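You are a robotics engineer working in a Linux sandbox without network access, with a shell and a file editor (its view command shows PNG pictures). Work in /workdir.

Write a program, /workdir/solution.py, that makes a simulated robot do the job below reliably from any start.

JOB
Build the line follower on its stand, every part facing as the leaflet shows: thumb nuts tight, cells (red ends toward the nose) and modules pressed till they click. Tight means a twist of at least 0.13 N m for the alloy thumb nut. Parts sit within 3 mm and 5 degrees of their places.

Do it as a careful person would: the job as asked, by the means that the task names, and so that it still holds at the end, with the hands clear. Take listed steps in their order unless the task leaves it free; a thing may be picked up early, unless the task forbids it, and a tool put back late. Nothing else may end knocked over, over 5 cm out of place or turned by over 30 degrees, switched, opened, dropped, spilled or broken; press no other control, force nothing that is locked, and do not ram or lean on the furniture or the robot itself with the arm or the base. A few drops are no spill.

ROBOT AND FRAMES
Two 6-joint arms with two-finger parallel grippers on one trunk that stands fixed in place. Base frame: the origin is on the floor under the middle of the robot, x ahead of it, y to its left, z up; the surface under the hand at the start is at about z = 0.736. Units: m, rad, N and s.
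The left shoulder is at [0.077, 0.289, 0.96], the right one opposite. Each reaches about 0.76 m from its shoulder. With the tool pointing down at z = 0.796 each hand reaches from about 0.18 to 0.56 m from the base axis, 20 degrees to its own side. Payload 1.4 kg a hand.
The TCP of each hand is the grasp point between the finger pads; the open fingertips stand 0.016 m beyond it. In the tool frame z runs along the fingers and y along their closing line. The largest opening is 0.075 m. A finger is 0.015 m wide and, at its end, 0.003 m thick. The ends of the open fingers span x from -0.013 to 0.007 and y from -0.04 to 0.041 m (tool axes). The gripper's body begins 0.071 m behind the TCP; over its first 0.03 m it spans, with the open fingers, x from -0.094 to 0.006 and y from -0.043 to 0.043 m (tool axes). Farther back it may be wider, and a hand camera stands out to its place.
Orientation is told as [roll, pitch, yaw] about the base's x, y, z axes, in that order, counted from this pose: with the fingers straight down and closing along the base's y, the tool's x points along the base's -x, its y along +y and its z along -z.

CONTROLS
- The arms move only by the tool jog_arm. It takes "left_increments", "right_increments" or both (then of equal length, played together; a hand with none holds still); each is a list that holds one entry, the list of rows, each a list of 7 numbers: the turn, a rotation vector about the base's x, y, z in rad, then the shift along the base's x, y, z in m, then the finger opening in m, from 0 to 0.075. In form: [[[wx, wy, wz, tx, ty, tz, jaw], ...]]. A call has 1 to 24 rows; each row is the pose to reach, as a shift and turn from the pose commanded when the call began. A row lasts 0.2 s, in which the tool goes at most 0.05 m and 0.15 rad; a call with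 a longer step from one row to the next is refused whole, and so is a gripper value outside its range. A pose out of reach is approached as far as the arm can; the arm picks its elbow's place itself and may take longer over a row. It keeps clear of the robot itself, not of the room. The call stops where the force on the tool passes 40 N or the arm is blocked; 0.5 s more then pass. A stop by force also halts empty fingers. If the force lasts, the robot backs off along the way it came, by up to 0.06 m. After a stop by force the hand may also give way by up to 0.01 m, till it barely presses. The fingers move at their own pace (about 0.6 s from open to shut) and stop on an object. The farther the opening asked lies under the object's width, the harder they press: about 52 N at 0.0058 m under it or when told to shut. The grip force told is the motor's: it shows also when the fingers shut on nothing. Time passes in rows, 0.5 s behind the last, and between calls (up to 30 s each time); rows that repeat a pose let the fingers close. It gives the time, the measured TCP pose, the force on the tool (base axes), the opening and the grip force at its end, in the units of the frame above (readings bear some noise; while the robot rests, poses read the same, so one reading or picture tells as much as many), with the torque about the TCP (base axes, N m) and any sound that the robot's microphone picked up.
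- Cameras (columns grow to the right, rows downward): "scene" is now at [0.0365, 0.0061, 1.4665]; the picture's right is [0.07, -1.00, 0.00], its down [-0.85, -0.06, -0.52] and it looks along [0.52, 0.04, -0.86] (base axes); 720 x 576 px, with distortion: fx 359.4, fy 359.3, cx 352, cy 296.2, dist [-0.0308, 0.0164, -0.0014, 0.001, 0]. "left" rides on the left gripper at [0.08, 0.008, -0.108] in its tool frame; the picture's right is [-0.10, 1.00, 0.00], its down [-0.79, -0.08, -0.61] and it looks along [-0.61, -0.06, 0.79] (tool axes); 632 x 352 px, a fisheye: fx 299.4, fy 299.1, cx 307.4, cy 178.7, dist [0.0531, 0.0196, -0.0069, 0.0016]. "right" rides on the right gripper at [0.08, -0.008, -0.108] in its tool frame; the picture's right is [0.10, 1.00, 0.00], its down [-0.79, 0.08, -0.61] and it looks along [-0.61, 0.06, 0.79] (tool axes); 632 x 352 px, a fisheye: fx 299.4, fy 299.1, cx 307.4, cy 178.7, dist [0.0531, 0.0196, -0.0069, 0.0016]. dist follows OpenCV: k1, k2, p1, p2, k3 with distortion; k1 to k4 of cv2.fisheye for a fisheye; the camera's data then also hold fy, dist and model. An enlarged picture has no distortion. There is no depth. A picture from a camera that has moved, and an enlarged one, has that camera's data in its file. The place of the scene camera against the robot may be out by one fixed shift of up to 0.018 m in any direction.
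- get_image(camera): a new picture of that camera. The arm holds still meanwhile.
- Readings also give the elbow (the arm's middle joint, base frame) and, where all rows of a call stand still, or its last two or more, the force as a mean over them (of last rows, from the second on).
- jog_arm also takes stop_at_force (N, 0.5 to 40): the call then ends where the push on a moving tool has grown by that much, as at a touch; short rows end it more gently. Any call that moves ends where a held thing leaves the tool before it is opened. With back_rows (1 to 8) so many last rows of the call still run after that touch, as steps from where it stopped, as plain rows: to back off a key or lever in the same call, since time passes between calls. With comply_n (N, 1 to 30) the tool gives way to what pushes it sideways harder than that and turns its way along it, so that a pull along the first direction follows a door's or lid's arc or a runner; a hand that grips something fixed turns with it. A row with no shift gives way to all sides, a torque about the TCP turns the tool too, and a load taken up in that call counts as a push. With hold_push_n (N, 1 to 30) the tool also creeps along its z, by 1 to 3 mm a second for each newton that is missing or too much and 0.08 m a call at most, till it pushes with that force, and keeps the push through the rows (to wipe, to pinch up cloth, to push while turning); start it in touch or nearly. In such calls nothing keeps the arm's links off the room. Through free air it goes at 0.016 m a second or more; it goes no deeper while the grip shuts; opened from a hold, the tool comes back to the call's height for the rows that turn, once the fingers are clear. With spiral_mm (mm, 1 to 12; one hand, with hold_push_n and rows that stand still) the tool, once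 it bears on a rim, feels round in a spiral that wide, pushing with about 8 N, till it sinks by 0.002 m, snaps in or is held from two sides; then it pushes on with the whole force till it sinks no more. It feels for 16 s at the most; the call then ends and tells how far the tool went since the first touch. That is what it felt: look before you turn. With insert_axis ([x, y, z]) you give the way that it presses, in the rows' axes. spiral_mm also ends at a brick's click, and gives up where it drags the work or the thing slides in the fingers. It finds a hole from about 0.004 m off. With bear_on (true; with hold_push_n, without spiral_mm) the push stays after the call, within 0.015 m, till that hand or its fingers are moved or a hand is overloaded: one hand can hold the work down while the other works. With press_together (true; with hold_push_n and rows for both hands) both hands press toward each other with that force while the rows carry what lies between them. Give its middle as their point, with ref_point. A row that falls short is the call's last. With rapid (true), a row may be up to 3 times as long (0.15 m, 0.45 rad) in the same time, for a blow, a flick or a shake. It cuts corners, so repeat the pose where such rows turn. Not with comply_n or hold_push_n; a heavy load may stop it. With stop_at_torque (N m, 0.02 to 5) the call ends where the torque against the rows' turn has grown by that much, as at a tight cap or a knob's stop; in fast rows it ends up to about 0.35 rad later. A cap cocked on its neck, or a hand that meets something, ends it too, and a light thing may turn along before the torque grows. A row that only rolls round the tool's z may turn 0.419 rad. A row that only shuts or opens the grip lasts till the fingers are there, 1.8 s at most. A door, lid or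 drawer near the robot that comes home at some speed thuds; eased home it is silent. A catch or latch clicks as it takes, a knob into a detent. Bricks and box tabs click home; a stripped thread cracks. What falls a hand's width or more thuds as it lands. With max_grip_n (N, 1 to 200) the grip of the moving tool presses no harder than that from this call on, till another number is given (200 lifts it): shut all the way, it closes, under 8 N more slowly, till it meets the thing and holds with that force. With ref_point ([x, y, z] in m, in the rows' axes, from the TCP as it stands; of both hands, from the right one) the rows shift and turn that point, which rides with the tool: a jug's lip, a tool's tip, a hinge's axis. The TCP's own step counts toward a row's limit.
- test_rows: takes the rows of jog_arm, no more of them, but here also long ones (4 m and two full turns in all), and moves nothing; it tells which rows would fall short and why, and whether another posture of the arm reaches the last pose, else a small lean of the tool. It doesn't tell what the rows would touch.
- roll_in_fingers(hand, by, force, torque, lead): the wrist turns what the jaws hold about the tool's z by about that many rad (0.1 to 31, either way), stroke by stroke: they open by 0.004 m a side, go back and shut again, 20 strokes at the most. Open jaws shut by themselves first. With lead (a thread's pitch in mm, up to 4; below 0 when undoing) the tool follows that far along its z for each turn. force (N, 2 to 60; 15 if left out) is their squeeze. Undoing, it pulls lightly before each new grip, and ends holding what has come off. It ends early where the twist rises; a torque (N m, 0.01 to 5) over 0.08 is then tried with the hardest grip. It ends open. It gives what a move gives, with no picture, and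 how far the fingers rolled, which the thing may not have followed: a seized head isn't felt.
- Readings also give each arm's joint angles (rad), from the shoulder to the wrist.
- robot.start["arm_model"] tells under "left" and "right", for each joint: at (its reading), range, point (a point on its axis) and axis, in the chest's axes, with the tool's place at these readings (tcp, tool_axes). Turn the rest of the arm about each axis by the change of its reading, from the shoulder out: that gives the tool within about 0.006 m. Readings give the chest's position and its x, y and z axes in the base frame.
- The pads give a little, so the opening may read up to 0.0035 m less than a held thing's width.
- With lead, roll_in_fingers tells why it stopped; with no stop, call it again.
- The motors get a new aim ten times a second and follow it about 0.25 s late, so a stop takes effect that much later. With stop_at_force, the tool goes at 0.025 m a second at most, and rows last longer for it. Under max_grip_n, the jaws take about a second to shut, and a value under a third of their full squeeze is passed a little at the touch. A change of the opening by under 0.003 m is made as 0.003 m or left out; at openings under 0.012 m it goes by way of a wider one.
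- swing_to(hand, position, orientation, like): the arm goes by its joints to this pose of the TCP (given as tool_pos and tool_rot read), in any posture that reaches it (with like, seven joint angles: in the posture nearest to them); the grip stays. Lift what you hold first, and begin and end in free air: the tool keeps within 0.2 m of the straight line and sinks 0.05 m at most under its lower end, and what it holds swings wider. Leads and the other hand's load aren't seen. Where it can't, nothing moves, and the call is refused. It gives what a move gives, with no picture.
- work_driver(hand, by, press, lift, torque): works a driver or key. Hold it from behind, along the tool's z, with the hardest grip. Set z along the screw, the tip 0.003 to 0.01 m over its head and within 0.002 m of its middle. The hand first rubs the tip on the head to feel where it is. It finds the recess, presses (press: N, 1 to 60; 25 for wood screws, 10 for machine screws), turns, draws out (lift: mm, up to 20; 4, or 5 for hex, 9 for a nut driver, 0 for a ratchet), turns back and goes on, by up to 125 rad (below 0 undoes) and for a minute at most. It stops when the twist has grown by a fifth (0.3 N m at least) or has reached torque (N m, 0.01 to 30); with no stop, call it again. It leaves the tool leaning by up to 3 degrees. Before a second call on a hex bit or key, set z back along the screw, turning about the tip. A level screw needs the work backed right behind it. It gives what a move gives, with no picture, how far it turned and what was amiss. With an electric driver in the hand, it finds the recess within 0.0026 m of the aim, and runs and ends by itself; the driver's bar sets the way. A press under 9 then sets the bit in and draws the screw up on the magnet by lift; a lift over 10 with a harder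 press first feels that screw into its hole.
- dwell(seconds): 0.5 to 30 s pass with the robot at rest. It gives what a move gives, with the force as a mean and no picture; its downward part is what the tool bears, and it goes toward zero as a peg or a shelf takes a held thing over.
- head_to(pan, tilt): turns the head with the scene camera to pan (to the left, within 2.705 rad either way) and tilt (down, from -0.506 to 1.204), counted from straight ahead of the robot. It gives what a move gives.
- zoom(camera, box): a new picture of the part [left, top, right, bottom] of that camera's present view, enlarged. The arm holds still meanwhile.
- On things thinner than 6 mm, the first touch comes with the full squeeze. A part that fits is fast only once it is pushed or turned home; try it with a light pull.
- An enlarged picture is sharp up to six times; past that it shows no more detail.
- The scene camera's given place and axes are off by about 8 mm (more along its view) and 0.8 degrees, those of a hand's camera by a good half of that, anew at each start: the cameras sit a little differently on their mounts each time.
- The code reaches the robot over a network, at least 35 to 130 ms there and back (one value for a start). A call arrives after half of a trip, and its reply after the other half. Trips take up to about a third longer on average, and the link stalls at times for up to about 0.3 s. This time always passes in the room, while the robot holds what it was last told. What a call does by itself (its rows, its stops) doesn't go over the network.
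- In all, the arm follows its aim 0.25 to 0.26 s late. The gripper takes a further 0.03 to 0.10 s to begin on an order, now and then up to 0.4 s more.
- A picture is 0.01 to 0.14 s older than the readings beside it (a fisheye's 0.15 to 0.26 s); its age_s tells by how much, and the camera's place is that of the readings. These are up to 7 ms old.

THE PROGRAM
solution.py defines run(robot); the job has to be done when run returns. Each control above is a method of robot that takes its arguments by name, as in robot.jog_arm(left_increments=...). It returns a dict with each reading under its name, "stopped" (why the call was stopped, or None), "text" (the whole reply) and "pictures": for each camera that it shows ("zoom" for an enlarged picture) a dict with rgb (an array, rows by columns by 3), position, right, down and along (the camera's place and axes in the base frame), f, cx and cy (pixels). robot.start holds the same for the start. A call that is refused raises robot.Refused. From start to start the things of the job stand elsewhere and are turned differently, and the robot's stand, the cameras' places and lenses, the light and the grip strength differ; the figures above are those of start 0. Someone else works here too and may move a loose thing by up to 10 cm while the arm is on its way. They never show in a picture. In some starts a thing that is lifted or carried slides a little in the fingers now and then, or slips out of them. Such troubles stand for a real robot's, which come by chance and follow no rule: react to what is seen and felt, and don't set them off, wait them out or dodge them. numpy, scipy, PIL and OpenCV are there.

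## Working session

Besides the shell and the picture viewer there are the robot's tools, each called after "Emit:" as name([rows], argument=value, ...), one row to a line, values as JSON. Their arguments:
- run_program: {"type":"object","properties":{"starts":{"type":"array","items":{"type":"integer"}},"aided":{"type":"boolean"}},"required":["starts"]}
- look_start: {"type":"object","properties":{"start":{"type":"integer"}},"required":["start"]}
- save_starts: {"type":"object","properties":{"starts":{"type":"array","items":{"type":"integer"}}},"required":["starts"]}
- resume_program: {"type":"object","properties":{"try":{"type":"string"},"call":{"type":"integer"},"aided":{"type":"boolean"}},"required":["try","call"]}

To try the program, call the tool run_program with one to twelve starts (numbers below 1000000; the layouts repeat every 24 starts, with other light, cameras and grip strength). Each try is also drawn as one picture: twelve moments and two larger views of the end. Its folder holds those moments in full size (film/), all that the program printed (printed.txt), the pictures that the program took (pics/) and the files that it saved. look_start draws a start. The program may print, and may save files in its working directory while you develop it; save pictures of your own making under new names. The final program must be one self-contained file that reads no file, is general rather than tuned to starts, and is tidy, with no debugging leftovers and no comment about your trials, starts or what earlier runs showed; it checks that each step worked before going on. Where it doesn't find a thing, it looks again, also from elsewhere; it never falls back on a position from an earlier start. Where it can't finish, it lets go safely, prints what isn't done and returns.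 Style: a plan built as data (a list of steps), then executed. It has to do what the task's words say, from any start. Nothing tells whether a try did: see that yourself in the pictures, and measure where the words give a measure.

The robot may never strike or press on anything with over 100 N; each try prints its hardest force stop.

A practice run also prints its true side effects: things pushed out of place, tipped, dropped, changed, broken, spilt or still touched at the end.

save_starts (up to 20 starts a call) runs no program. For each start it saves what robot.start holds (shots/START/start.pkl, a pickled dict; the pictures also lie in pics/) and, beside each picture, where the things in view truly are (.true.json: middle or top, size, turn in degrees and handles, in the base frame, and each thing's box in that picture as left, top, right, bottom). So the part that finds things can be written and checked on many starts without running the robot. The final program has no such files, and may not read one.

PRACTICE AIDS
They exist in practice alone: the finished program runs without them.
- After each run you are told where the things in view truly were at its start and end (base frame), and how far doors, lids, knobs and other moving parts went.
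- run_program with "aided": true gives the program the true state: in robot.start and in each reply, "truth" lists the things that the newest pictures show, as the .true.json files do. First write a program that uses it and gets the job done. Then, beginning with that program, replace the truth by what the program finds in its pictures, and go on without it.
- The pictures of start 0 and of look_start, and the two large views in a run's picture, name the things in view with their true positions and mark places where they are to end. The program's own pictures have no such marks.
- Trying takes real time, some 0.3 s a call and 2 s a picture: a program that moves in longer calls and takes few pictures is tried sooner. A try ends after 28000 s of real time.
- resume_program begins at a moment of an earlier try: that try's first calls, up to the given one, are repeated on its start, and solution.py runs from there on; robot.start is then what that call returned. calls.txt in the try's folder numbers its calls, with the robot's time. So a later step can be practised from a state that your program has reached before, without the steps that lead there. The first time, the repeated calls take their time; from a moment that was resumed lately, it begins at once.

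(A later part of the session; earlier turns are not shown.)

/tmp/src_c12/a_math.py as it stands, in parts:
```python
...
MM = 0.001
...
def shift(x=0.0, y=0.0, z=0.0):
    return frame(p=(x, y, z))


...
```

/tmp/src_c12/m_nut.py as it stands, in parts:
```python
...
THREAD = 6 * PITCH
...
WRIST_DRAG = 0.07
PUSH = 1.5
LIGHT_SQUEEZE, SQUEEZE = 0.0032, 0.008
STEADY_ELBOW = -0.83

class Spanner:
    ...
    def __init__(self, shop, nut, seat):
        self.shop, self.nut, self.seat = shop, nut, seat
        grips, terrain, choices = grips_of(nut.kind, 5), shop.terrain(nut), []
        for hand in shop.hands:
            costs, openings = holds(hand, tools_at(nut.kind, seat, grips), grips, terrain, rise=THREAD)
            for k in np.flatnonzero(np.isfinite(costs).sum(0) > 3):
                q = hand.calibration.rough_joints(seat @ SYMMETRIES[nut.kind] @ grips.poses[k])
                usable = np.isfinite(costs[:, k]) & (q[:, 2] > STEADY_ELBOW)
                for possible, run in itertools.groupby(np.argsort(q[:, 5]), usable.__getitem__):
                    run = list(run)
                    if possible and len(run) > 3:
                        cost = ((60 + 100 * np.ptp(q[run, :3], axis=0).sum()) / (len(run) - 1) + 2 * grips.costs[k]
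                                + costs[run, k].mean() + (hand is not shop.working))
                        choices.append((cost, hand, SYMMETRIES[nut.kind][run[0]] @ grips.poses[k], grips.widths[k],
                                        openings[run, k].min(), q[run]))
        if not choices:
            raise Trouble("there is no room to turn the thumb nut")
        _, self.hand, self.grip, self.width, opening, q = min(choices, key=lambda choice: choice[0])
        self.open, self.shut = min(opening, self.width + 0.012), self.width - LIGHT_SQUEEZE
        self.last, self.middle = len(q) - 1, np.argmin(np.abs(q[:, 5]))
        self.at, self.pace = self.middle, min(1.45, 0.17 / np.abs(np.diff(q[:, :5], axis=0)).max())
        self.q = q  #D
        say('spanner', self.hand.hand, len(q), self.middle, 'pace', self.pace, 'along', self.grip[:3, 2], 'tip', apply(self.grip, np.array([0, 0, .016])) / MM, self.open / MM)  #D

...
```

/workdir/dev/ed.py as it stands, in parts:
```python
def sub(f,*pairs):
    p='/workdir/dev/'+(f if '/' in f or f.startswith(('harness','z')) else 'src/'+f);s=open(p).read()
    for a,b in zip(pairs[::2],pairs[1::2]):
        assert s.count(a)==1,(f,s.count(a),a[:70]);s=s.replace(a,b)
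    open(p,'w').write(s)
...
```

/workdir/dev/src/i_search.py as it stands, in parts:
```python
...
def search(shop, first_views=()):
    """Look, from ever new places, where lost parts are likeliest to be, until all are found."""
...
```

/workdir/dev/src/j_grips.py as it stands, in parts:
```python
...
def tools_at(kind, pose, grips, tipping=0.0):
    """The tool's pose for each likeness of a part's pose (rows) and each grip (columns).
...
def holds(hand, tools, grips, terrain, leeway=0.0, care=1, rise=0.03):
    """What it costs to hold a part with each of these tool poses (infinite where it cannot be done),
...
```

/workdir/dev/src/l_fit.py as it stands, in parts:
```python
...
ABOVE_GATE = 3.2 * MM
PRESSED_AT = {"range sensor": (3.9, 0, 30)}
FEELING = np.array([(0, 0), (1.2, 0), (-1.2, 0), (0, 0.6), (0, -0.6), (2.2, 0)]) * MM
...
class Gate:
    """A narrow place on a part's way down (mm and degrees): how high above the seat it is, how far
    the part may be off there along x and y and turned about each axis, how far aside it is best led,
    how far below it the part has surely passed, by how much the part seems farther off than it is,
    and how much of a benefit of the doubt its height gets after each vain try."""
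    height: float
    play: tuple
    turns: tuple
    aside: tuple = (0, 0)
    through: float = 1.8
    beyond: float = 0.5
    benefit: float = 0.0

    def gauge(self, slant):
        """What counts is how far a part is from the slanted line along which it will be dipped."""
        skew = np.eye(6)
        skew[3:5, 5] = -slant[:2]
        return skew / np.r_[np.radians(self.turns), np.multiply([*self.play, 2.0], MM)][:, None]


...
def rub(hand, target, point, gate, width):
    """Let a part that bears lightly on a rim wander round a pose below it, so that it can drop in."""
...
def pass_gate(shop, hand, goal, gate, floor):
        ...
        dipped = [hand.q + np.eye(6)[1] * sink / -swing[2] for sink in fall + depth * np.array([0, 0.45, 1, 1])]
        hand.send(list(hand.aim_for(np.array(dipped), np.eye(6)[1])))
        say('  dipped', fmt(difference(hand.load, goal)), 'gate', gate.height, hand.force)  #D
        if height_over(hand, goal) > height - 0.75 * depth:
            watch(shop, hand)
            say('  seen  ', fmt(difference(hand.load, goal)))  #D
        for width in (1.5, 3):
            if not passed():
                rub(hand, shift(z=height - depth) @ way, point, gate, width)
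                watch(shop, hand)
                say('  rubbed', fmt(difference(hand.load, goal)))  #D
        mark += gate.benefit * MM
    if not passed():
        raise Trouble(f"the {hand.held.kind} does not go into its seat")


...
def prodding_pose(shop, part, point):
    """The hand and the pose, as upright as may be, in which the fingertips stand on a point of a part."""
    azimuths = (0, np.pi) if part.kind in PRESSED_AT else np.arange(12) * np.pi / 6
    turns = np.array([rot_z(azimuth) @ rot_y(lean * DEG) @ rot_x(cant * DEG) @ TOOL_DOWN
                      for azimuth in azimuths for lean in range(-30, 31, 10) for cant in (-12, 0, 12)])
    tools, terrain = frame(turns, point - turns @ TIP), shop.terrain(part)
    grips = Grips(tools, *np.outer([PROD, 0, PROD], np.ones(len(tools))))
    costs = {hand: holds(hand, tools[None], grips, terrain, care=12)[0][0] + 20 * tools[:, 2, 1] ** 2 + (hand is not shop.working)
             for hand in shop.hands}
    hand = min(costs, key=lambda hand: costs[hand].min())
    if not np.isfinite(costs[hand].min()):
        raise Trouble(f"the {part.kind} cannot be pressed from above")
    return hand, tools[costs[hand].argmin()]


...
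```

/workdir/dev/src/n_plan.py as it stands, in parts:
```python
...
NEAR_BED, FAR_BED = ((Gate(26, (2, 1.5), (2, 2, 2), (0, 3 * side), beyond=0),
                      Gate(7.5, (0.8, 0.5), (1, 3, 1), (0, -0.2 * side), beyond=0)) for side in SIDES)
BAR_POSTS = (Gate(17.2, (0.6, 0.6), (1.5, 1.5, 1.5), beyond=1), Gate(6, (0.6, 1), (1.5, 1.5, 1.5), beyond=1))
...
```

```bash
cd /workdir/dev; ls ../runs | tail -50 | tr '\n' ' '; cat > g5.py <<'E'
import sys,glob,re
for f in sorted(glob.glob('../runs/04[4-9]_*/log.txt')+glob.glob('../runs/05*_*/log.txt')):
    step=None;out={}
    for l in open(f):
        m=re.search(r'=== STEP (\d+)',l)
        if m: step=int(m.group(1))
        if step in (0,1):
            o=out.setdefault(step,[])
            m=re.search(r'start drive unit (\S+) (\w+) width (\S+)',l)
            if m: o.append(f'{m.group(2)[0]}w{float(m.group(3)):.0f}')
            m=re.search(r'stop \S+ (True|False).*along (\[.*?\])',l)
            if m and m.group(1)=='True': o.append(m.group(2))
            if 'dipped' in l: o.append('d'+('A' if 'gate 26' in l else 'B'))
            if 'rubbed' in l: o.append('r')
            if 'TROUBLE' in l: o.append('T!')
    if out: print(f.split('/')[2], ' | '.join(' '.join(v) for v in out.values())[:230])
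E
python g5.py | head -60
```

```text
039_start22 040_start22 041_start22 042_start22 043_start22 044_start31 044_start32 045_start32 046_start28 046_start31 046_start32 046_start37 046_start38 046_start47 047_start48 047_start49 047_start50 047_start51 047_start53 047_start54 047_start57 047_start58 047_start59 047_start61 047_start64 047_start65 048_start50 048_start51 048_start53 048_start57 048_start58 048_start60 048_start63 048_start66 048_start67 048_start68 048_start69 048_start70 049_start53 049_start57 049_start63 049_start66 049_start67 049_start68 049_start76 049_start79 049_start80 049_start85 049_start86 049_start95 044_start31 lw8 [ 0.35  0.   -0.94] dA dB | lw8 [ 0.77  0.   -0.64] dA dB
044_start32 lw8 [ 0.33  0.01 -0.94] dA dB | lw8 [ 0.79 -0.   -0.61] dA dB
046_start28 lw8 [ 0.38 -0.   -0.93] dA dB | lw8 [ 0.79 -0.   -0.61] dA dB
046_start31 lw8 [ 0.34  0.   -0.94] dA dB | lw8 [ 0.76  0.02 -0.65] dA dB
046_start32 lw8 [ 0.33 -0.   -0.94] dA dB | lw8 [ 0.86 -0.   -0.52] dA dB
046_start37 rw8 T! lw60 [ 0.43  0.51 -0.75] dA dB | T! T! T! T!
046_start38 lw8 [ 0.65 -0.02 -0.76] dA dB r | lw8 rw8 rw8 [-0.1 -0.  -1. ] dA dB
046_start47 lw8 [ 0.19  0.   -0.98] dA dB | lw8 [ 0.79  0.01 -0.61] dA dB r r dB
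047_start48 lw8 [ 0.17 -0.   -0.99] dA dB r | lw8 [ 0.64  0.02 -0.77] dA r r dB
047_start49 rw8 [-0.01  0.01 -1.  ] dA dB r | rw8 [-0.   -0.01 -1.  ] dA dB r
047_start50 rw8 [ 0.01  0.02 -1.  ] dA dB | rw8 [ 0.   -0.03 -1.  ] dA dB r r dB
047_start51 rw8 T! rw8 T! rw60 [-0.    0.51 -0.86] dA dB | lw60 rw60 rw60 [-0.    0.34 -0.94] T! rw60 [-0.01  0.34 -0.94] dA dB r r dB r r dB
047_start53 lw8 [ 0.18 -0.   -0.98] dA dB | lw8 T!
047_start54 lw8 [ 0.34 -0.01 -0.94] dA dB | lw8 [ 0.87 -0.01 -0.49] dA dB
047_start57 lw8 [ 0.66 -0.01 -0.75] T!
047_start58 lw8 [ 0.51  0.   -0.86] dA dB r | lw8 rw60 T! rw60 T! rw60 [-0.16  0.35 -0.92] dA dB
047_start59 lw60 [ 0.15  0.5  -0.85] dA r r dB | lw60 rw8 [-0.43  0.01 -0.9 ] dA dB r r dB
047_start61 rw8 T! rw60 [ 0.01  0.5  -0.86] dA dB | lw60 rw8 rw8 [-0.14  0.   -0.99] dA dB
047_start64 lw60 [ 0.16  0.35 -0.93] dA dB | lw60 rw8 [-0.13  0.   -0.99] dA dB
047_start65 rw8 T! lw60 [ 0.29  0.5  -0.82] dA dB r | rw8 T! lw8 rw8 rw8 rw8 [-0.33 -0.   -0.94] dA dB
048_start50 rw8 [ 0.01 -0.   -1.  ] dA dB | rw8 [ 0.03 -0.   -1.  ] dA dB
048_start51 rw60 [ 0.01  0.51 -0.86] dA dB | lw60 rw60 rw60 [-0.    0.34 -0.94] dA dB r r dB r r dB
048_start53 lw8 [ 0.19 -0.   -0.98] dA dB r | lw8 [ 0.79  0.   -0.61] dA dB r r dB r r dB r r dB
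048_start57 lw8 [ 0.68 -0.   -0.74] dA dB r | lw8 rw60 [ 0.    0.34 -0.94] dA dB r
048_start58 lw8 [ 0.52  0.   -0.85] dA dB r | lw8 rw60 [ 0.    0.5  -0.87] dA dB
048_start60 lw8 lw8 [ 0.04 -0.   -1.  ] dA dB | lw8 [ 0.64 -0.   -0.77] dA dB
048_start63 lw8 [ 0.01 -0.   -1.  ] dA dB | lw8 [ 0.64 -0.01 -0.77] dA dB
048_start66 lw8 [-0.01 -0.   -1.  ] dA dB r | lw8 [ 0.66  0.   -0.75] dA dB r r dB
048_start67 lw8 [ 0. -0. -1.] dA dB | lw8 [ 0.52  0.01 -0.86] dA dB r r dB r r dB r r dB
048_start68 lw8 [ 0.35  0.   -0.94] dA r dB | lw8 [ 0.85 -0.   -0.52] dA dB
048_start69 lw8 [ 0. -0. -1.] dA dB r r | lw8 [ 0.63 -0.   -0.77] dA dB r r dB r r dB r r dB
048_start70 lw8 [ 0.5   0.   -0.87] dA dB r | lw8 rw60 rw60 [ 0.01  0.51 -0.86] dA r dB r r dB r
049_start53 lw8 [ 0.17  0.   -0.98] dA dB | lw8 [ 0.79  0.   -0.62] dA dB r
049_start57 lw8 [ 0.66 -0.01 -0.75] dA r r dB r | lw8 rw60 [-0.01  0.35 -0.94] dA dB r r dB r r dB r r dB r r dB r r dB r r T! rw60 rw60 [-0.32  0.34 -0.89] dA dB r r dB r r dB r r dB r r dB r r dB r r T! rw60 rw60 [ 0.3   0.5  -0.82] dA dB r
049_start63 lw8 [ 0. -0. -1.] dA r dB r | lw8 [ 0.63 -0.   -0.78] dA dB
049_start66 lw8 [ 0.01 -0.   -1.  ] dA dB | lw8 [ 0.66 -0.   -0.75] T! lw8 [ 0.77 -0.01 -0.64] dA dB
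049_start67 lw8 [ 0.01 -0.01 -1.  ] dA dB | lw8 [ 0.52  0.   -0.86] dA r dB r T! lw8 [ 0.64  0.01 -0.77] dA dB
049_start68 lw8 [ 0.34 -0.01 -0.94] dA r dB r | lw8 [ 0.84 -0.01 -0.54] dA dB
049_start76 lw8 [ 0.18 -0.   -0.98] dA dB | lw8 [ 0.77  0.01 -0.63] T! rw60 [-0.3   0.49 -0.82] dA dB r r
049_start79 lw8 [ 0.34  0.   -0.94] dA dB r | lw8 [ 0.77 -0.   -0.64] dA dB r r dB r r dB r r dB r r dB r r dB r r T! rw60 rw60 [-0.15  0.51 -0.85] dA dB r
049_start80 lw8 [ 0.35  0.01 -0.94] dA dB r | lw8 [ 0.86  0.01 -0.51] dA dB
049_start85 rw60 [ 0.01  0.54 -0.84] dA dB | lw60 rw8 [-0.15  0.   -0.99] dA dB
049_start86 lw8 [ 0.64 -0.   -0.76] dA dB r | lw8 T! lw8 rw8 rw8 [ 0.05  0.01 -1.  ] dA dB r
049_start95 lw8 [ 0.15 -0.   -0.99] T! lw8 [ 0.18 -0.01 -0.98] dA dB | lw8 rw8 [-0.77 -0.   -0.63] dA dB
```

```bash
cd /workdir/dev; for r in 048_start53 048_start67 048_start69 049_start79; do echo == $r; awk '/=== STEP 1 /,/=== STEP 2 /' ../runs/$r/log.txt | grep -E "dipped|seen  |rubbed|down|bedded|TROUBLE" | cut -c1-110 | head -26; done; grep -n "drive unit\|def chassis\|bed" src/c_kit.py | head -20
```

```text
== 048_start53
[108 212s]   dipped [-0.55  1.53 -0.22 -1.47  2.06 19.01] gate 26 [-3.36 -9.52 -0.18]
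[113 218s]   dipped [-0.74 -1.72 -0.37  0.24 -0.48  6.91] gate 7.5 [-2.77 -8.05 -0.38]
[114 218s]   seen   [-0.52 -1.74 -0.1  -1.36  1.53  7.97]
[116 222s]   rubbed [ 0.77 -1.16 -0.42 -0.5   2.79  6.91]
[118 227s]   rubbed [ 0.87 -1.28 -0.25 -0.23  3.49  6.79]
[124 235s]   dipped [-0.95 -1.56 -0.47  1.22  0.09  9.14] gate 7.5 [-1.52 -5.53  0.64]
[125 235s]   seen   [-0.88 -1.52 -0.34  1.08  0.44  9.47]
[127 239s]   rubbed [ 1.02 -0.94 -0.17 -1.16  3.64  6.7 ]
[129 244s]   rubbed [ 1.06 -0.7  -0.36 -0.75  4.09  6.68]
[143 260s]   dipped [-0.99 -1.78 -0.82  0.06  0.55  9.9 ] gate 7.5 [-0.41  1.31  1.42]
[144 260s]   seen   [-1.05 -1.73 -0.74  0.39 -0.01 10.08]
[146 264s]   rubbed [ 0.85 -0.95 -0.35 -0.2   3.62  6.78]
[148 269s]   rubbed [ 0.81 -1.23 -0.41 -0.33  3.6   6.78]
[156 279s]   dipped [-1.38 -1.69 -0.34 -0.82 -0.58  2.79] gate 7.5 [-4.12 -9.29  0.63]
[157 280s]   down [ 0.11  0.03  0.1  -0.08 -0.49  0.04] [ 0.29  1.91 -2.28]
== 048_start67
[104 215s]   dipped [-0.5   0.69 -0.07 -1.74  2.42 19.19] gate 26 [-3.98 -9.7  -1.13]
[113 226s]   dipped [-1.4   0.05  0.91  0.87 -0.47  5.98] gate 7.5 [-3.02 -5.32  0.52]
[114 226s]   seen   [-1.46 -0.27  1.11  0.88 -0.18  6.92]
[116 230s]   rubbed [ 0.51 -0.4  -0.5  -0.18  0.72  6.69]
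[118 235s]   rubbed [ 0.72 -0.44 -0.59  0.61  2.96  7.16]
[123 242s]   dipped [-0.84 -0.38  0.57  1.52 -0.89  6.19] gate 7.5 [0.37 0.41 2.31]
[124 242s]   seen   [-0.92 -0.58  0.8   0.61 -0.23  6.52]
[126 246s]   rubbed [ 0.19 -0.5  -0.24  0.07  0.05  5.91]
[128 250s]   rubbed [ 0.45 -0.52 -0.52  0.66  2.2   7.37]
[139 264s]   dipped [ 0.04  0.7  -0.37 -2.38  0.8   7.83] gate 7.5 [-2.62 -4.67  0.13]
[140 264s]   seen   [ 0.09  0.39 -0.26 -2.59  1.34  8.17]
[142 269s]   rubbed [ 0.46 -0.15 -0.06  0.88  1.5   7.35]
[144 273s]   rubbed [ 0.59 -0.63 -0.34  0.12  2.03  7.2 ]
[149 280s]   dipped [-1.02 -0.23  0.31  0.14 -1.12  4.76] gate 7.5 [-4.8  -8.37 -1.03]
[150 280s]   seen   [-0.98 -0.67  0.57  0.32 -0.28  5.62]
[151 282s]   down [-0.14  0.07  0.21 -0.21  0.31  0.45] [ 5.02 10.6  -1.55]
== 048_start69
[84 144s]   dipped [-0.07  1.08  0.28  0.18  3.13 23.19] gate 26 [-2.81 -6.45 -0.29]
[85 144s]   seen   [-0.14  1.2   0.47 -0.74  3.75 22.92]
[93 154s]   dipped [ 0.05 -0.12  0.06  0.09 -0.06  9.02] gate 7.5 [0.43 0.09 1.9 ]
[94 154s]   seen   [-0.03 -0.15  0.29  0.07  0.67  8.73]
[96 159s]   rubbed [ 0.64 -0.37 -0.27 -0.58  0.78  6.42]
[98 164s]   rubbed [ 0.33 -0.79 -0.31  0.03  2.18  7.4 ]
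[107 175s]   dipped [-0.04  0.67  0.06  0.85 -0.68  7.65] gate 7.5 [-3.01 -4.58  0.34]
[108 175s]   seen   [-0.02  0.74  0.1   0.2  -0.12  7.34]
[110 180s]   rubbed [ 0.29 -0.4  -0.17  0.26  0.32  7.64]
[112 184s]   rubbed [ 0.27 -0.41 -0.43 -0.38  0.89  7.01]
[119 194s]   dipped [ 0.53  2.09 -0.07 -1.85 -0.41  7.45] gate 7.5 [-2.6  -4.57  0.65]
[120 194s]   seen   [ 0.6   2.27 -0.12 -1.95 -0.12  6.69]
[122 198s]   rubbed [ 0.26 -0.28 -0.25 -0.26  0.14  6.59]
[124 203s]   rubbed [ 0.47 -0.57 -0.32  0.07  0.39  7.21]
[129 210s]   dipped [ 0.29  1.36  0.28 -0.22 -0.5   3.25] gate 7.5 [-2.15 -2.92  0.16]
[130 211s]   down [ 0.01  0.18 -0.28 -0.83 -0.05  0.62] [-0.1   0.01  0.6 ]
== 049_start79
[103 213s]   dipped [-0.41  1.26  0.34 -1.76  3.23 23.28] gate 26 [-2.83 -4.77  0.55]
[104 213s]   seen   [-0.46  1.49  0.42 -2.24  3.33 23.08]
[111 223s]   dipped [-0.46 -1.61 -0.74 -0.62 -0.03  7.48] gate 7.5 [0.37 0.62 1.31]
[112 223s]   seen   [-0.46 -1.66 -0.7  -0.53 -0.24  7.3 ]
[114 228s]   rubbed [ 0.72 -0.64  0.04  0.28  2.38  6.99]
[116 233s]   rubbed [ 0.68 -0.46 -0.2  -0.25  5.33  8.64]
[121 241s]   dipped [-0.95 -1.26 -0.67  1.58 -0.19  9.52] gate 7.5 [-5.73 -8.18  2.21]
[122 241s]   seen   [-1.09 -1.46 -0.46  1.33 -0.21  9.88]
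[124 246s]   rubbed [ 0.79 -0.37  0.05 -0.46  1.75  7.02]
[126 250s]   rubbed [ 0.52 -0.68 -0.26 -0.11  3.1   7.23]
[139 267s]   dipped [-1.05 -0.96 -0.56 -0.77  0.49  8.08] gate 7.5 [-4.72 -7.41  2.  ]
[140 267s]   seen   [-0.96 -1.11 -0.25 -2.18  2.03  8.51]
[142 272s]   rubbed [ 0.6  -0.6  -0.26  0.38  1.18  8.2 ]
[144 276s]   rubbed [ 0.41 -0.71 -0.24  0.75  2.75  8.69]
[155 291s]   dipped [-1.28 -1.8  -0.64 -0.31  0.68  7.83] gate 7.5 [-4.11 -5.8   1.53]
[156 291s]   seen   [-1.22 -1.94 -0.53 -0.52  0.56  8.02]
[158 296s]   rubbed [ 0.77 -0.35 -0.05  0.81  3.21  9.13]
[160 301s]   rubbed [ 0.44 -0.89 -0.45 -0.38  3.33  7.25]
[165 309s]   dipped [-0.53  0.48 -0.27 -0.16 -0.05  6.49] gate 7.5 [-2.1  -3.92  0.85]
[166 309s]   seen   [-0.58  0.36 -0.17 -0.5  -0.11  6.43]
[168 314s]   rubbed [ 0.5  -0.28  0.03  0.01  0.41  6.25]
[170 318s]   rubbed [ 0.61 -0.71 -0.15  0.38  1.33  7.6 ]
[177 328s]   dipped [ 0.16 -0.45  0.25  2.82 -0.18 10.  ] gate 7.5 [-4.37 -6.46  2.14]
[178 328s]   seen   [ 0.2  -0.49  0.32  2.43  0.13 10.11]
[180 333s]   rubbed [ 0.66 -0.44 -0.25  0.41  0.22  7.62]
[182 338s]   rubbed [ 0.65 -0.52 -0.33 -0.27  1.2   7.03]
31:def chassis():
135:SOLIDS = {"drive unit": Solid(drive_unit()), "clamp bar": Solid(clamp_bar()), "thumb nut": Solid(thumb_nut()),
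141:RESTS = [("drive unit", shift(-0.2171, 0.0504, 0.0325)), ("drive unit", shift(-0.3171, 0.0504, 0.0325)),
146:WEIGHTS = {"drive unit": 0.7, "cell": 0.45, "deck": 0.35}
155:    "thumb nut": spins(2, 24), "cell": spins(0, 36), "drive unit": spins(1, 36),
```

```bash
cd /workdir/dev; sed -n 1,135p src/c_kit.py
```

```text
# ----------------------------------------------------------------------------
# The kit (mm). The board's frame has its origin under the middle of the chassis,
# x toward the tail, y away from the robot and z up from the board's top.
# ----------------------------------------------------------------------------

BOARD_LOW, BOARD_HIGH = np.array([-428.5, -129.8]) * MM, np.array([430.7, 359.2]) * MM
TABLE = -12 * MM
PLATE = 24
DECK_TOP = 57
SOCKET_BASE = 2.5
SOCKETS = {"line sensor": (11, 18), "range sensor": (11, 24), "buzzer": (11, 13),
           "driver": (15.2, 20), "controller": (15.2, 38)}
SIDES = (-1, 1)


def over_board(points):
    return np.all((points[..., :2] > BOARD_LOW) & (points[..., :2] < BOARD_HIGH), axis=-1)


def socket(kind, x, y, z):
    spacing, length = SOCKETS[kind]
    rows = [block(x + side * spacing / 2, y, 2.54, length, z, z + SOCKET_BASE, "black") for side in SIDES]
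    return rows + [block(x, y, spacing - 3.7, 0.7 * length, z, z + 6, "black")]


def stud(x, low, high):
    return [rod("z", x, 0, 2.5, low, high - 0.8, "steel", sides=12),
            rod("z", x, 0, 2.5, high - 0.8, high, "white", sides=12, taper=0.68)]


def chassis():
    z = PLATE
    pieces = [block(-98, 0, 72, 92, z - 4, z, "grey"), block(16, 0, 156, 72, z - 4, z, "grey"),
              block(114, 0, 40, 119.6, z - 4, z, "grey"), *socket("range sensor", -78.1, 0, z), *stud(114, z, 66)]
    for x in (-48, 72):
        pieces += [rod("z", x, 0, 6.55, z, 54, "brass", sides=6, phase=np.pi / 6), *stud(x, 54, 68)]
    for side in SIDES:
        y = 17.5 * side
        pieces += [*socket("line sensor", -114.1, 29 * side, z),
                   block(-22.6, y, 2.9, 15.8, z, z + 16.9, "red"), block(46.6, y, 2.9, 15.8, z, z + 16.9, "black"),
                   block(12, y, 50, 8, z, z + 1.9, "black"),
                   block(-32.3, y + 0.8, 8, 1.85, z, z + 0.2, "pink"), block(-32.3, y + 0.8, 1.85, 8, z, z + 0.2, "pink"),
                   block(114, 6.35 * side, 33.8, 2.4, z, z + 12.3, "grey"),
                   block(114, 60.9 * side, 33.8, 1.9, z, z + 7.5, "grey")]
        for other in SIDES:
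            pieces += [block(x, y + 11.1 * other, 5.8, 2.8, z, z + 11.9, "black") for x in (-12, 36)]
            pieces += [block(114 + 15 * other, 34 * side, 3.9, 43.9, z, z + 14.3, "grey"),
                       block(114 + 11.25 * other, 4.3 * side, 3.3, 6.3, z, z + 30.8, "grey")]
    return pieces


def leaflet():
    foot = np.array([157.5, 5.3])
    up, back = np.array([0.497, 0.868]) * 283, np.array([0.868, -0.497]) * 2
    return prism("x", [foot, foot + back, foot + back + up, foot + up], -209.2, 211, "white")


def bench():
    """The board with all that is fixed to it."""
    middle, size = (BOARD_LOW + BOARD_HIGH) / 2 / MM, (BOARD_HIGH - BOARD_LOW) / MM
    pieces = [block(*middle, *size, -12, 0, "wood"), block(0, 7, 1260, 785, -40, -12, "table", edges=False),
              leaflet(), block(1, -114, 120, 16, 0, 0.3, "white"),
              block(-72, 0, 76, 80, 0, PLATE - 4, "cream"), block(98, 0, 64, 80, 0, PLATE - 4, "cream")]
    for side in SIDES:
        pieces += [block(x, 39.8 * side, 17.4, 6.4, 0, 27.8, "cream") for x in (-52.9, 84.7)]
        pieces += [block(-394, -20 + 22 * side, 32, 7.8, 0, 12, "wood"), block(271.2 + 40 * side, 65, 8, 44, 0, 12, "wood")]
        pieces += [block(x + 15.7 * side, 24.8, 6.6, 43, 0, 26.7, "cream") for x in (-317.1, -217.1)]
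        pieces += [block(x, -70 + 11.1 * side, 6, 2.8, 0, 6.2, "cream") for x in (-338.5, -298.5, -228.5, -188.5)]
    return pieces + [block(x, 24.8, 31, 43, 0, 20, "cream") for x in (-317.1, -217.1)]


def drive_unit():
    """Its origin is on the axis at the motor's inner end; the wheel lies toward -y."""
    return [rod("y", 0, 0, 12.3, -4.5, 0, "black"), rod("y", 0, 0, 12.3, -30.4, -4.5, "white"),
            rod("y", 0, 0, 12.3, -50.6, -30.4, "yellow"), rod("y", 0, 0, 2, -57.5, -50.6, "steel", sides=8, edges=False),
            rod("y", 0, 0, 30.05, -61.5, -57.5, "black", sides=36, taper=0.962),
            rod("y", 0, 0, 30.05, -61.5, -65.5, "black", sides=36, taper=0.962),
            rod("y", 0, 0, 25, -65.52, -57.48, "yellow", sides=36)]


def clamp_bar():
    return [block(0, 0, 18, 84, 0, 6, "red"), rod("z", 0, 0, 3.3, -0.02, 6.02, "maroon", sides=16)]


def thumb_nut():
    return [rod("z", 0, 0, 8.75, 3, 12, "steel"), rod("z", 0, 0, 5.55, 0, 3, "steel"),
            rod("z", 0, 0, 2.75, -0.02, 12.02, "bore", sides=16)]


def cell():
    return [rod("x", 0, 0, 9, -23.6, 32.5, "green"), rod("x", 0, 0, 9, -31.3, -23.6, "red"),
            rod("x", 0, 0, 3.9, -33, -31.3, "steel", sides=12)]


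def deck():
    return [block(0, 0, 148, 58, 0, 3, "white"), block(0, 0, 110, 20, 0.02, 1, "white", edges=False),
            *[rod("z", 60 * side, 0, 3.2, -0.02, 3.02, "bore", sides=16) for side in SIDES],
            *socket("buzzer", -31, 0, 3), *socket("driver", -2, 0, 3), *socket("controller", 29, 0, 3),
            prism("z", [(-71.2, -20.8), (-62, -26.8), (-62, -14.8)], 3, 3.05, "red"),
            block(-55.5, -20.8, 13, 4.8, 3, 3.05, "red")]


def module(kind, width, length, colour):
    """A circuit board, 8.5 to 10.1 mm high, on two socket strips."""
    spacing, strip = SOCKETS[kind]
    return [block(0, 0, width, length, 8.5, 10.1, colour),
            *[block(side * spacing / 2, 0, 2.54, strip, 0, 8.5, "black") for side in SIDES]]


def line_sensor():
    return [*module("line sensor", 16, 24, "purple"), block(0, 0, 7, 9, 10.1, 14.1, "black"),
            *[block(0, 8.6 * side, 5, 2, 10.1, 11.3, "white") for side in SIDES]]


def controller():
    return [*module("controller", 18, 45, "blue"), block(0, 3.1, 8.6, 8.6, 10.1, 11.1, "black"),
            block(0, 14.4, 4, 3, 10.1, 12.1, "white"), block(0, -19.5, 8, 8, 10.1, 13.6, "steel")]


def driver():
    return [*module("driver", 20, 28, "red"), block(0, -4, 8, 7, 10.1, 11.2, "black"),
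            block(0, 9.1, 16, 7, 10.1, 18, "green")]


def buzzer():
    return [*module("buzzer", 16, 16, "orange"), rod("z", 0, 0, 6, 10.1, 18.1, "black"),
            rod("z", 0, 0, 1, 18.1, 18.2, "white", sides=8)]


def range_sensor():
    return [*module("range sensor", 16, 28, "teal"), block(3.9, 0, 1.6, 45, 10.1, 30.9, "teal"),
            *[rod("x", 13 * side, 20.5, 8, -8.2, 3.1, "steel") for side in SIDES]]


SOLIDS = {"drive unit": Solid(drive_unit()), "clamp bar": Solid(clamp_bar()), "thumb nut": Solid(thumb_nut()),
```

```bash
cd /workdir/dev; grep -E "^\[(11[0-6]|12[1-6]|16[5-9]|170) " ../runs/049_start79/log.txt | cut -c1-200 | head -40; sed -n 1,200p src/e_arm.py | grep -n "def \|class " 
```

```text
[110 222s]     nudge [0.   0.   0.   0.   8.95 3.26] [ 0.   -0.52  0.8   0.07  8.19 11.12] 
[110 222s]   lined   [ 0.29  0.55  0.71  0.16 -0.88 -0.11]
[111 223s]   dipped [-0.46 -1.61 -0.74 -0.62 -0.03  7.48] gate 7.5 [0.37 0.62 1.31]
[112 223s]   look 0.71 338 [-0.03 -0.    0.02  0.2  -0.01 -0.2 ]
[112 223s]   held 0.81 [-0.04 -0.05 -0.02  0.   -0.01 -0.01]
[112 223s]   seen   [-0.46 -1.66 -0.7  -0.53 -0.24  7.3 ]
[114 228s]   look 0.71 331 [ 0.15  0.06 -0.08  1.44 -2.22 -0.22]
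[114 228s]   held 0.84 [ 0.04 -0.18 -0.04 -0.01 -0.   -0.02]
[114 228s]   rubbed [ 0.72 -0.64  0.04  0.28  2.38  6.99]
[116 233s]   look 0.71 326 [-0.03 -0.04 -0.01 -0.92  1.44  0.44]
[116 233s]   held 0.83 [ 0.05  0.01  0.02 -0.03 -0.01  0.01]
[116 233s]   rubbed [ 0.68 -0.46 -0.2  -0.25  5.33  8.64]
[121 241s]   dipped [-0.95 -1.26 -0.67  1.58 -0.19  9.52] gate 7.5 [-5.73 -8.18  2.21]
[122 241s]   look 0.72 335 [-0.1  -0.08  0.18 -0.09  0.41  0.22]
[122 241s]   held 0.84 [-0.03 -0.15 -0.02  0.08 -0.01 -0.03]
[122 241s]   seen   [-1.09 -1.46 -0.46  1.33 -0.21  9.88]
[124 246s]   look 0.73 351 [ 0.23  0.09 -0.31  0.93 -2.44 -0.06]
[124 246s]   held 0.8 [-0.15 -0.03 -0.11 -0.    0.02  0.01]
[124 246s]   rubbed [ 0.79 -0.37  0.05 -0.46  1.75  7.02]
[126 250s]   look 0.72 340 [ 0.02 -0.03  0.07 -0.99  0.64  0.18]
[126 250s]   held 0.82 [ 0.13 -0.13  0.03 -0.01 -0.   -0.01]
[126 250s]   rubbed [ 0.52 -0.68 -0.26 -0.11  3.1   7.23]
[165 309s]   dipped [-0.53  0.48 -0.27 -0.16 -0.05  6.49] gate 7.5 [-2.1  -3.92  0.85]
[166 309s]   look 0.73 361 [-0.08  0.06  0.06 -0.33  0.07 -0.61]
[166 309s]   held 0.81 [-0.05 -0.18 -0.01  0.02  0.   -0.01]
[166 309s]   seen   [-0.58  0.36 -0.17 -0.5  -0.11  6.43]
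[168 314s]   look 0.72 357 [-0.03 -0.02 -0.04  0.66 -0.56 -0.06]
[168 314s]   held 0.81 [ 0.01 -0.15 -0.04  0.01 -0.01 -0.01]
[168 314s]   rubbed [ 0.5  -0.28  0.03  0.01  0.41  6.25]
[170 318s]   look 0.7 338 [ 0.03 -0.01  0.19 -0.35  0.66  0.38]
[170 318s]   held 0.86 [ 0.07 -0.06  0.04 -0.11 -0.01  0.  ]
[170 318s]   rubbed [ 0.61 -0.71 -0.15  0.38  1.33  7.6 ]
22:class Trouble(Exception):
26:def link_frames(q):
34:def forward(q):
38:def backward(T):
56:def joint_lines(q):
62:def jacobian(q, point):
68:def gravity_torques(q):
76:def aim_scatter(q):
81:def read_pose(reply, hand):
86:def camera_pose(picture):
91:class Calibration:
102:    def __init__(self, foot):
109:    def adopt(self, values):
114:    def slack(self, q):
117:    def modelled(self, q):
120:    def local(self, q):
124:    def pose(self, q):
127:    def rough_joints(self, T):
131:    def joints(self, T):
138:    def jacobian(self, q, point):
142:    def slopes(self, q):
148:    def doubt(self, q):
153:    def learn(self, q, pose, covariance):
168:class Friction:
176:    def __init__(self):
181:    def terms(q, direction, load=0.0):
185:    def lead(self, q, direction, load=0.0):
188:    def learn(self, q, direction, short):
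199:class Arm:
```

```bash
cd /workdir/dev; sed -n 150,364p src/e_arm.py
```

```text
        slopes = self.slopes(q)
        return slopes @ self.covariance @ slopes.T + np.diag(self.UNEXPLAINED ** 2)

    def learn(self, q, pose, covariance):
        self.sightings = [s for s in self.sightings if norm(s[0] - q) > 0.08][-39:]
        self.sightings.append((q, pose, np.linalg.inv(covariance + np.diag(self.UNEXPLAINED ** 2))))
        for _ in range(3 if len(self.sightings) < 4 else 1):
            normal, pull = np.diag(self.SPREAD ** -2), -self.values / self.SPREAD ** 2
            for where, seen, weight in self.sightings:
                slopes, miss = self.slopes(where), difference(seen, self.modelled(where))
                weight = weight / max(1.0, miss @ weight @ miss / 25) ** (len(self.sightings) > 5)
                normal += slopes.T @ weight @ slopes
                pull += slopes.T @ weight @ miss
            self.covariance = np.linalg.inv(normal)
            self.adopt(self.values + self.covariance @ pull)
        self.latest = (q, difference(pose, self.modelled(q)))


class Friction:
    """How far each motor's aim has to lead its joint: against its turning and, as a sag, either way.

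    Both have a fixed part and a part that grows with the load.
    """

    SPREAD = np.array([0.0025, 0.025, 0.035, 0.002])

    def __init__(self):
        self.values = np.c_[np.array([5.5, 6, 5.5, 9, 10, 10]) * 1e-3, np.full(6, 0.145), np.full(6, 0.035), np.zeros(6)]
        self.covariance = np.tile(np.diag(self.SPREAD ** 2), (6, 1, 1))

    @staticmethod
    def terms(q, direction, load=0.0):
        torque = gravity_torques(q) / MOTOR_STIFFNESS
        return np.stack(np.broadcast_arrays(direction, direction * np.abs(load - torque), -torque, 1), axis=-1)

    def lead(self, q, direction, load=0.0):
        return np.sum(self.terms(q, direction, load) * self.values, axis=-1)

    def learn(self, q, direction, short):
        """Take in by how much the joints that had a direction fell short."""
        terms = self.terms(q, direction) * np.abs(direction)[:, None]
        self.covariance += 0.06 * (np.diag(self.SPREAD ** 2) - self.covariance)
        linked = np.einsum("jab,jb->ja", self.covariance, terms)
        gain = linked / (np.sum(linked * terms, axis=1) + aim_scatter(q) ** 2)[:, None]
        self.covariance -= gain[:, :, None] * linked[:, None]
        self.values = np.clip(self.values + gain * (direction * np.clip(direction * short, -0.014, 0.008))[:, None],
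                              [0.001, 0.07, -0.05, -0.006], [0.018, 0.2, 0.12, 0.006])


class Arm:
    """Moves are planned in joint angles; each joint's aim leads it by its friction and its play."""

    def __init__(self, robot, hand, board):
        self.robot, self.hand = robot, hand
        self.side = 1 if hand == "left" else -1
        self.stand = shift(0.06, 0.3 * self.side, 0.96)
        self.calibration = Calibration(inverse(board) @ self.stand)
        self.friction, self.weight = Friction(), 0.0
        self.jaw, self.clicks = OPEN, 0
        self.q = self.aim = self.motors = backward(inverse(self.stand) @ read_pose(robot.start, hand))
        self.take(robot.start)

    def take_pose(self, reading, angles=None):
        """Blend the readings of tool and joints; the links follow the motors once the gears' give and play are used up."""
        tool = inverse(self.stand) @ reading
        motors = backward(tool)
        J = jacobian(motors, tool[:3, 3]) * np.repeat([1, 7], 3)[:, None]
        signs = np.where(np.equal(JOINT_AXES, 1), 1, -self.side)
        told, trust = (self.motors, 0.05) if angles is None else ((np.delete(angles, 2) - READ_ZEROS) * signs, 1)
        self.motors = motors + np.linalg.solve(J.T @ J + trust * np.eye(6), trust * (told - motors))
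        driven = self.motors - FLEX * (self.aim - self.motors)
        self.q = np.clip(self.q, driven - GEAR_PLAY, driven + GEAR_PLAY)

    def take(self, reply):
        """Take in the readings of a reply."""
        if reply.get("stopped"):
            self.aim = backward(inverse(self.stand) @ read_pose(reply, self.hand))
        self.gap, self.angles = reply[self.hand + "_finger_gap"], list(reply[self.hand + "_joint angles"])
        self.take_pose(read_pose(reply, self.hand), self.angles)
        self.listen(reply)
        self.twist, self.rested = reply[self.hand + "_wrist_torque"][2], False
        self.force, self.reply = self.calibration.foot[:3, :3] @ reply[self.hand + "_ft_force"], {k: v for k, v in reply.items() if k != 'pictures'}  #D

    def listen(self, reply):
        sounds = " ".join(line for line in reply.get("text", "").splitlines() if "heard" in line)
        self.clicks += sounds.count("snap") + sounds.count("click")
        if sounds or reply.get('stopped'): say('SOUND', sounds, reply.get('stopped'))  #D

    @property
    def pose(self):
        return self.calibration.pose(self.q)

    def joints(self, T):
        return self.calibration.joints(T)

    def aim_for(self, q, direction, load=0.0):
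        """The aims that bring the joints to these angles from a direction, or let them rest there."""
        carrying = self.weight * jacobian(q, forward(q)[..., :3, 3])[..., 5, :] / MOTOR_STIFFNESS
        return q + direction * GEAR_PLAY + self.friction.lead(q, direction, load) + carrying + load

    def send(self, aims, jaws=None, **options):
        """Play joint aims, one a row, with more rows put in where a step is too long."""
        jaws = [self.jaw] * len(aims) if jaws is None else jaws
        limit = np.array([0.14, 0.046]) * (3 if options.get("rapid") else 1)
        rows, last = [], self.aim
        for aim, jaw in zip(aims, jaws):
            count = 1
            while True:
                steps = np.linspace(last, aim, count + 1)
                poses = forward(steps)
                if np.all(np.linalg.norm(difference(poses[1:], poses[:-1]).reshape(-1, 2, 3), axis=2) < limit):
                    break
                count += 1
            rows += [(step, jaw) for step in steps[1:]]
            last = aim
        for first in range(0, len(rows), 24):
            batch = rows[first:first + 24]
            start = forward(self.aim)
            increments = [[*difference(forward(aim), start).tolist(), float(jaw)] for aim, jaw in batch]
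            reply = self.robot.jog_arm(**{self.hand + "_increments": [increments]}, **options)
            if "out of reach" in reply["text"]:
                reply["stopped"] = reply["stopped"] or "out of reach"
            self.aim, self.jaw = batch[-1]
            self.take(reply)
            if reply["stopped"]:
                self.swing(self.aim)
                break
        return reply

    def swing(self, aim):
        """Set the aim outright, to one near by: after a stop of either hand, this makes the aim known again."""
        pose = self.stand @ forward(aim)
        turn = Rotation.from_matrix(pose[:3, :3] @ TOOL_DOWN).as_euler("xyz")
        try:
            reply = self.robot.swing_to(hand=self.hand, position=pose[:3, 3].tolist(), orientation=turn.tolist(), like=self.angles)
        except self.robot.Refused:
            say('SWING REFUSED', traceback.format_exc()[-300:])  #D
            reply = self.robot.jog_arm(**{self.hand + "_increments": [[[*difference(forward(aim), forward(self.aim)).tolist(), self.jaw]] * 2]}, rapid=True)
        self.aim = aim
        self.take(reply)

    def aims_along(self, start, path):
        """Aims for a path and for a last row at its end, led by as much as the damped joints lag; also the directions."""
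        steps = np.diff(np.vstack([start, path, path[-1]]), axis=0)
        directions = np.clip(steps[:-1] / 1e-3, -1, 1)
        aims = self.aim_for(np.array(path), directions)
        return [*(aims + ROWS_LATE * (steps[:-1] + steps[1:]) / 2), aims[-1]], directions

    def follow(self, path, **options):
        """Lead the joints through a path of joint angles, one a row, and learn their friction."""
        start = self.q
        aims, directions = self.aims_along(start, path)
        reply = self.send(aims, **options)
        if not reply["stopped"]:
            steady = (np.abs(directions[-2:].mean(0)) == 1) & (np.abs(path[-1] - start) > 0.005)
            slow = len(path) > 2 and np.abs(path[-1] - path[-3]).max() < 0.04
            self.friction.learn(self.q, directions[-1] * steady * slow, path[-1] - self.q)
        return reply

    def line(self, T, step=0.02):
        """Joint angles along the straight way to a pose."""
        start = self.pose
        twist = difference(T, start)
        count = int(max(norm(twist[3:]) / step, norm(twist[:3]) / 0.12)) + 1
        return [self.joints(between(start, T, (k + 1) / count)) for k in range(count)]

    def approach(self, T):
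        """Go straight to a pose, ever more slowly."""
        start = self.pose
        length = max(norm(T[:3, 3] - start[:3, 3]), 0.002)
        left = [gap / length for gap in (0.06, 0.045, 0.03, 0.018, 0.009, 0.004, 0.0015, 0) if gap < 0.85 * length]
        return self.follow([self.joints(between(T, start, share)) for share in left])

    def nudge(self, miss, point, gauge):
        """Make up a small twist about a point with those joints that do it most surely; tells whether the hand was free to go."""
        slopes = self.calibration.jacobian(self.q, point)
        J, miss, scatter = gauge @ slopes, gauge @ miss, aim_scatter(self.q)
        best = (np.inf, np.zeros(6))
        for chosen in list(itertools.product((0, 1), repeat=6))[1:]:
            used = J * chosen
            turn = np.linalg.solve(used.T @ used + np.eye(6) / 0.05 ** 2, used.T @ miss)
            cost = np.sum((used @ turn - miss) ** 2) + 0.5 * np.sum((used * scatter) ** 2)
            best = min(best, (cost, turn), key=lambda item: item[0])
        start, direction = self.q, np.sign(best[1])
        meant = start + np.clip(best[1], -0.05, 0.05) - 0.3 * direction * scatter
        stopped = self.send([self.aim_for(meant, direction)] * 3)["stopped"]
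        short = direction * np.maximum(direction * (meant - self.q), 0)
        free = not stopped and norm(slopes[3:] @ short) < max(3.5 * MM, 0.6 * norm(slopes[3:] @ (meant - start)))
        if free:
            self.friction.learn(self.q, direction, meant - self.q)
        say('    nudge', best[1] / MM, (self.q - start) / MM, '' if free else 'BLOCKED')  #D
        return free

    def settle(self, T, point, gauge, tries=4):
        """Nudge the tool to a pose; the gauge turns a twist about a point into multiples of what is allowed."""
        blocked = 0
        for _ in range(tries):
            miss = twist_of(T @ inverse(self.pose), point)
            if np.abs(gauge @ miss).max() < 1 or blocked > 1:
                break
            blocked += not self.nudge(miss, point, gauge)

    def loaded(self, q, point, wrench):
        """What is to be added to the aims so that the tool bears on a point with this torque and force."""
        return self.calibration.jacobian(q, point).T @ wrench / MOTOR_STIFFNESS

    def bear_down(self, point, forces):
        """Press down on a point with each of these forces for a row; the motors also have to wind up their gears."""
        loads = np.outer(forces, self.loaded(self.q, point, np.r_[0, 0, 0, -UP]))
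        return self.send(list(self.aim_for(self.q, np.clip(loads / 0.03, -1, 1), loads) + FLEX * loads))

    def grip(self, *openings):
        """Move the fingers to each of some openings in turn, and let the joints rest."""
        jaws = [openings[0], *openings]
        return self.send([self.aim_for(self.q, np.zeros(6))] * len(jaws), jaws)
```

```bash
cd /workdir/dev; cat ed.py; python - <<'E'
from ed import *
sub('src/m_nut.py', "costs, openings = holds(hand, tools_at(nut.kind, seat, grips), grips, terrain, rise=THREAD)",
 "costs, openings = holds(hand, tools_at(nut.kind, shift(z=-TIP_ROOM) @ seat, grips), grips, terrain, rise=THREAD + TIP_ROOM)",
 "PUSH = 1.5\n", "PUSH = 1.5\nTIP_ROOM = 2 * MM\n")
sub('src/l_fit.py', '''    how far below it the part has surely passed, by how much the part seems farther off than it is,
    and how much of a benefit of the doubt its height gets after each vain try."""''',
'''    how far below it the part has surely passed, by how much the part seems farther off than it is,
    how much of a benefit of the doubt its height gets after each vain try, and on which side a wall guides it."""''',
"    benefit: float = 0.0\n", "    benefit: float = 0.0\n    wall: tuple = (0, 0)\n",
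"rub(hand, shift(z=height - depth) @ way, point, gate, width)", "rub(hand, shift(*np.multiply(gate.wall, width * MM), height - depth) @ way, point, gate, width)",
'PRESSED_AT = {"range sensor": (3.9, 0, 30)}', 'PRESSED_AT = {"range sensor": (3.9, 0, 30), "driver": (0, -3, 11)}',
"azimuths = (0, np.pi) if part.kind in PRESSED_AT else", 'azimuths = (0, np.pi) if part.kind == "range sensor" else')
sub('src/n_plan.py', "(0, -0.2 * side), beyond=0))", "(0, -0.4 * side), beyond=0, wall=(0, -side)))")
E
grep -n "PROD" src/*.py | head; sed -n 1,60p src/g_room.py
```

```text
def sub(f,*pairs):
    p='/workdir/dev/'+(f if '/' in f or f.startswith(('harness','z')) else 'src/'+f);s=open(p).read()
    for a,b in zip(pairs[::2],pairs[1::2]):
        assert s.count(a)==1,(f,s.count(a),a[:70]);s=s.replace(a,b)
    open(p,'w').write(s)
def block(f,a,b,new):
    p='/workdir/dev/src/'+f;s=open(p).read();i=s.index(a);k=s.index(b,i) if b else len(s)
    open(p,'w').write(s[:i]+new+s[k:])
src/k_handle.py:6:PROD = 0.004
src/k_handle.py:91:    outline, fingers = apply(part.pose, outer_points(part.kind)), opened(np.vstack([FINGERTIPS, FINGER_ROOTS]), PROD)
src/k_handle.py:94:    soles = np.c_[turns[:, :2, 2] * 0.015, apply(frame(turns), opened(FINGERTIPS, PROD))[..., 2].min(1)]
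src/k_handle.py:126:    hand.jaw = PROD
src/l_fit.py:136:    grips = Grips(tools, *np.outer([PROD, 0, PROD], np.ones(len(tools))))
src/l_fit.py:149:    hand.jaw, hand.clicks = PROD, 0
src/l_fit.py:156:    tool = shift(z=-Terrain([part.body]).clearance(apply(tool, opened(FINGERTIPS, PROD)))) @ tool
# ----------------------------------------------------------------------------
# Keeping clear: a map of heights, and the bulk of a hand and its arm
# ----------------------------------------------------------------------------

WALLS = Solid([block(0, 440, 1400, 120, -12, 1200, "white", edges=False),
               *[block(660 * side, 0, 100, 1200, -12, 1200, "white", edges=False) for side in SIDES]])
PLINTH = Solid([block(-100, 0, 500, 920, 0, 895, "black", edges=False)])


class Terrain:
    """The heights of bodies on a grid of one millimetre."""

    CORNER, CELLS = np.array([-0.7, -0.6]), np.array([1400, 1050])

    def __init__(self, bodies, ground=None):
        heights = np.full(self.CELLS, TABLE, np.float32) if ground is None else ground.widened(0).copy()
        for solid, pose in bodies:
            cells = (apply(pose, solid.corners)[:, :2] - self.CORNER) / MM
            normals = solid.planes[:, :3] @ pose[:3, :3].T + [0, 0, 1e-9]
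            offsets = solid.planes[:, 3] + normals @ pose[:3, 3] + 0.3 * MM * np.hypot(*normals.T[:2])
            for k in range(len(solid.pieces)):
                own = cells[solid.corner_at[k]:solid.corner_at[k + 1]]
                low, high = (np.clip(end, 0, self.CELLS).astype(int) for end in (own.min(0), own.max(0) + 2))
                x, y = np.ogrid[low[0]:high[0], low[1]:high[1]]
                x, y, top, bottom = x * MM + self.CORNER[0], y * MM + self.CORNER[1], np.inf, -np.inf
                for face in range(solid.plane_at[k], solid.plane_at[k + 1]):
                    level = (offsets[face] - normals[face, 0] * x - normals[face, 1] * y) / normals[face, 2]
                    if normals[face, 2] > 0:
                        top = np.minimum(top, level)
                    else:
                        bottom = np.maximum(bottom, level)
                patch = heights[low[0]:high[0], low[1]:high[1]]
                patch[:] = np.maximum(patch, np.where(top >= bottom, top, TABLE))
        self.maps = {0: heights}

    def widened(self, spread):
        """The map with every body grown sideways by so many millimetres."""
        if spread not in self.maps:
            shape = cv2.MORPH_ELLIPSE if 1 < spread < 8 else cv2.MORPH_RECT
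            self.maps[spread] = cv2.dilate(self.maps[0], cv2.getStructuringElement(shape, (2 * spread + 1,) * 2))
        return self.maps[spread]

    def height(self, points, spread=0):
        x, y = (np.clip((points[..., k] - self.CORNER[k]) / MM + 0.5, 0, self.CELLS[k] - 1).astype(int) for k in (0, 1))
        return self.widened(spread)[x, y]

    def clearance(self, points, spread=0):
        """How far the lowest of some points (..., n, 3) stays above the map."""
        return np.min(points[..., 2] - self.height(points, spread), axis=-1)


def finger_points(levels, across):
    """Points on the inner and the outer face of both fingers when they are shut."""
    sections = np.array(FINGER[::-1])
    points = []
    for z in levels:
        x0, x1, y0, y1 = (np.interp(z, sections[:, 0], sections[:, k]) for k in range(1, 5))
        points += [(x, side * max(y, 0.01), z) for x in np.linspace(x0, x1, across) for y in (y0, y1) for side in SIDES]
    return np.array(points) * MM
```

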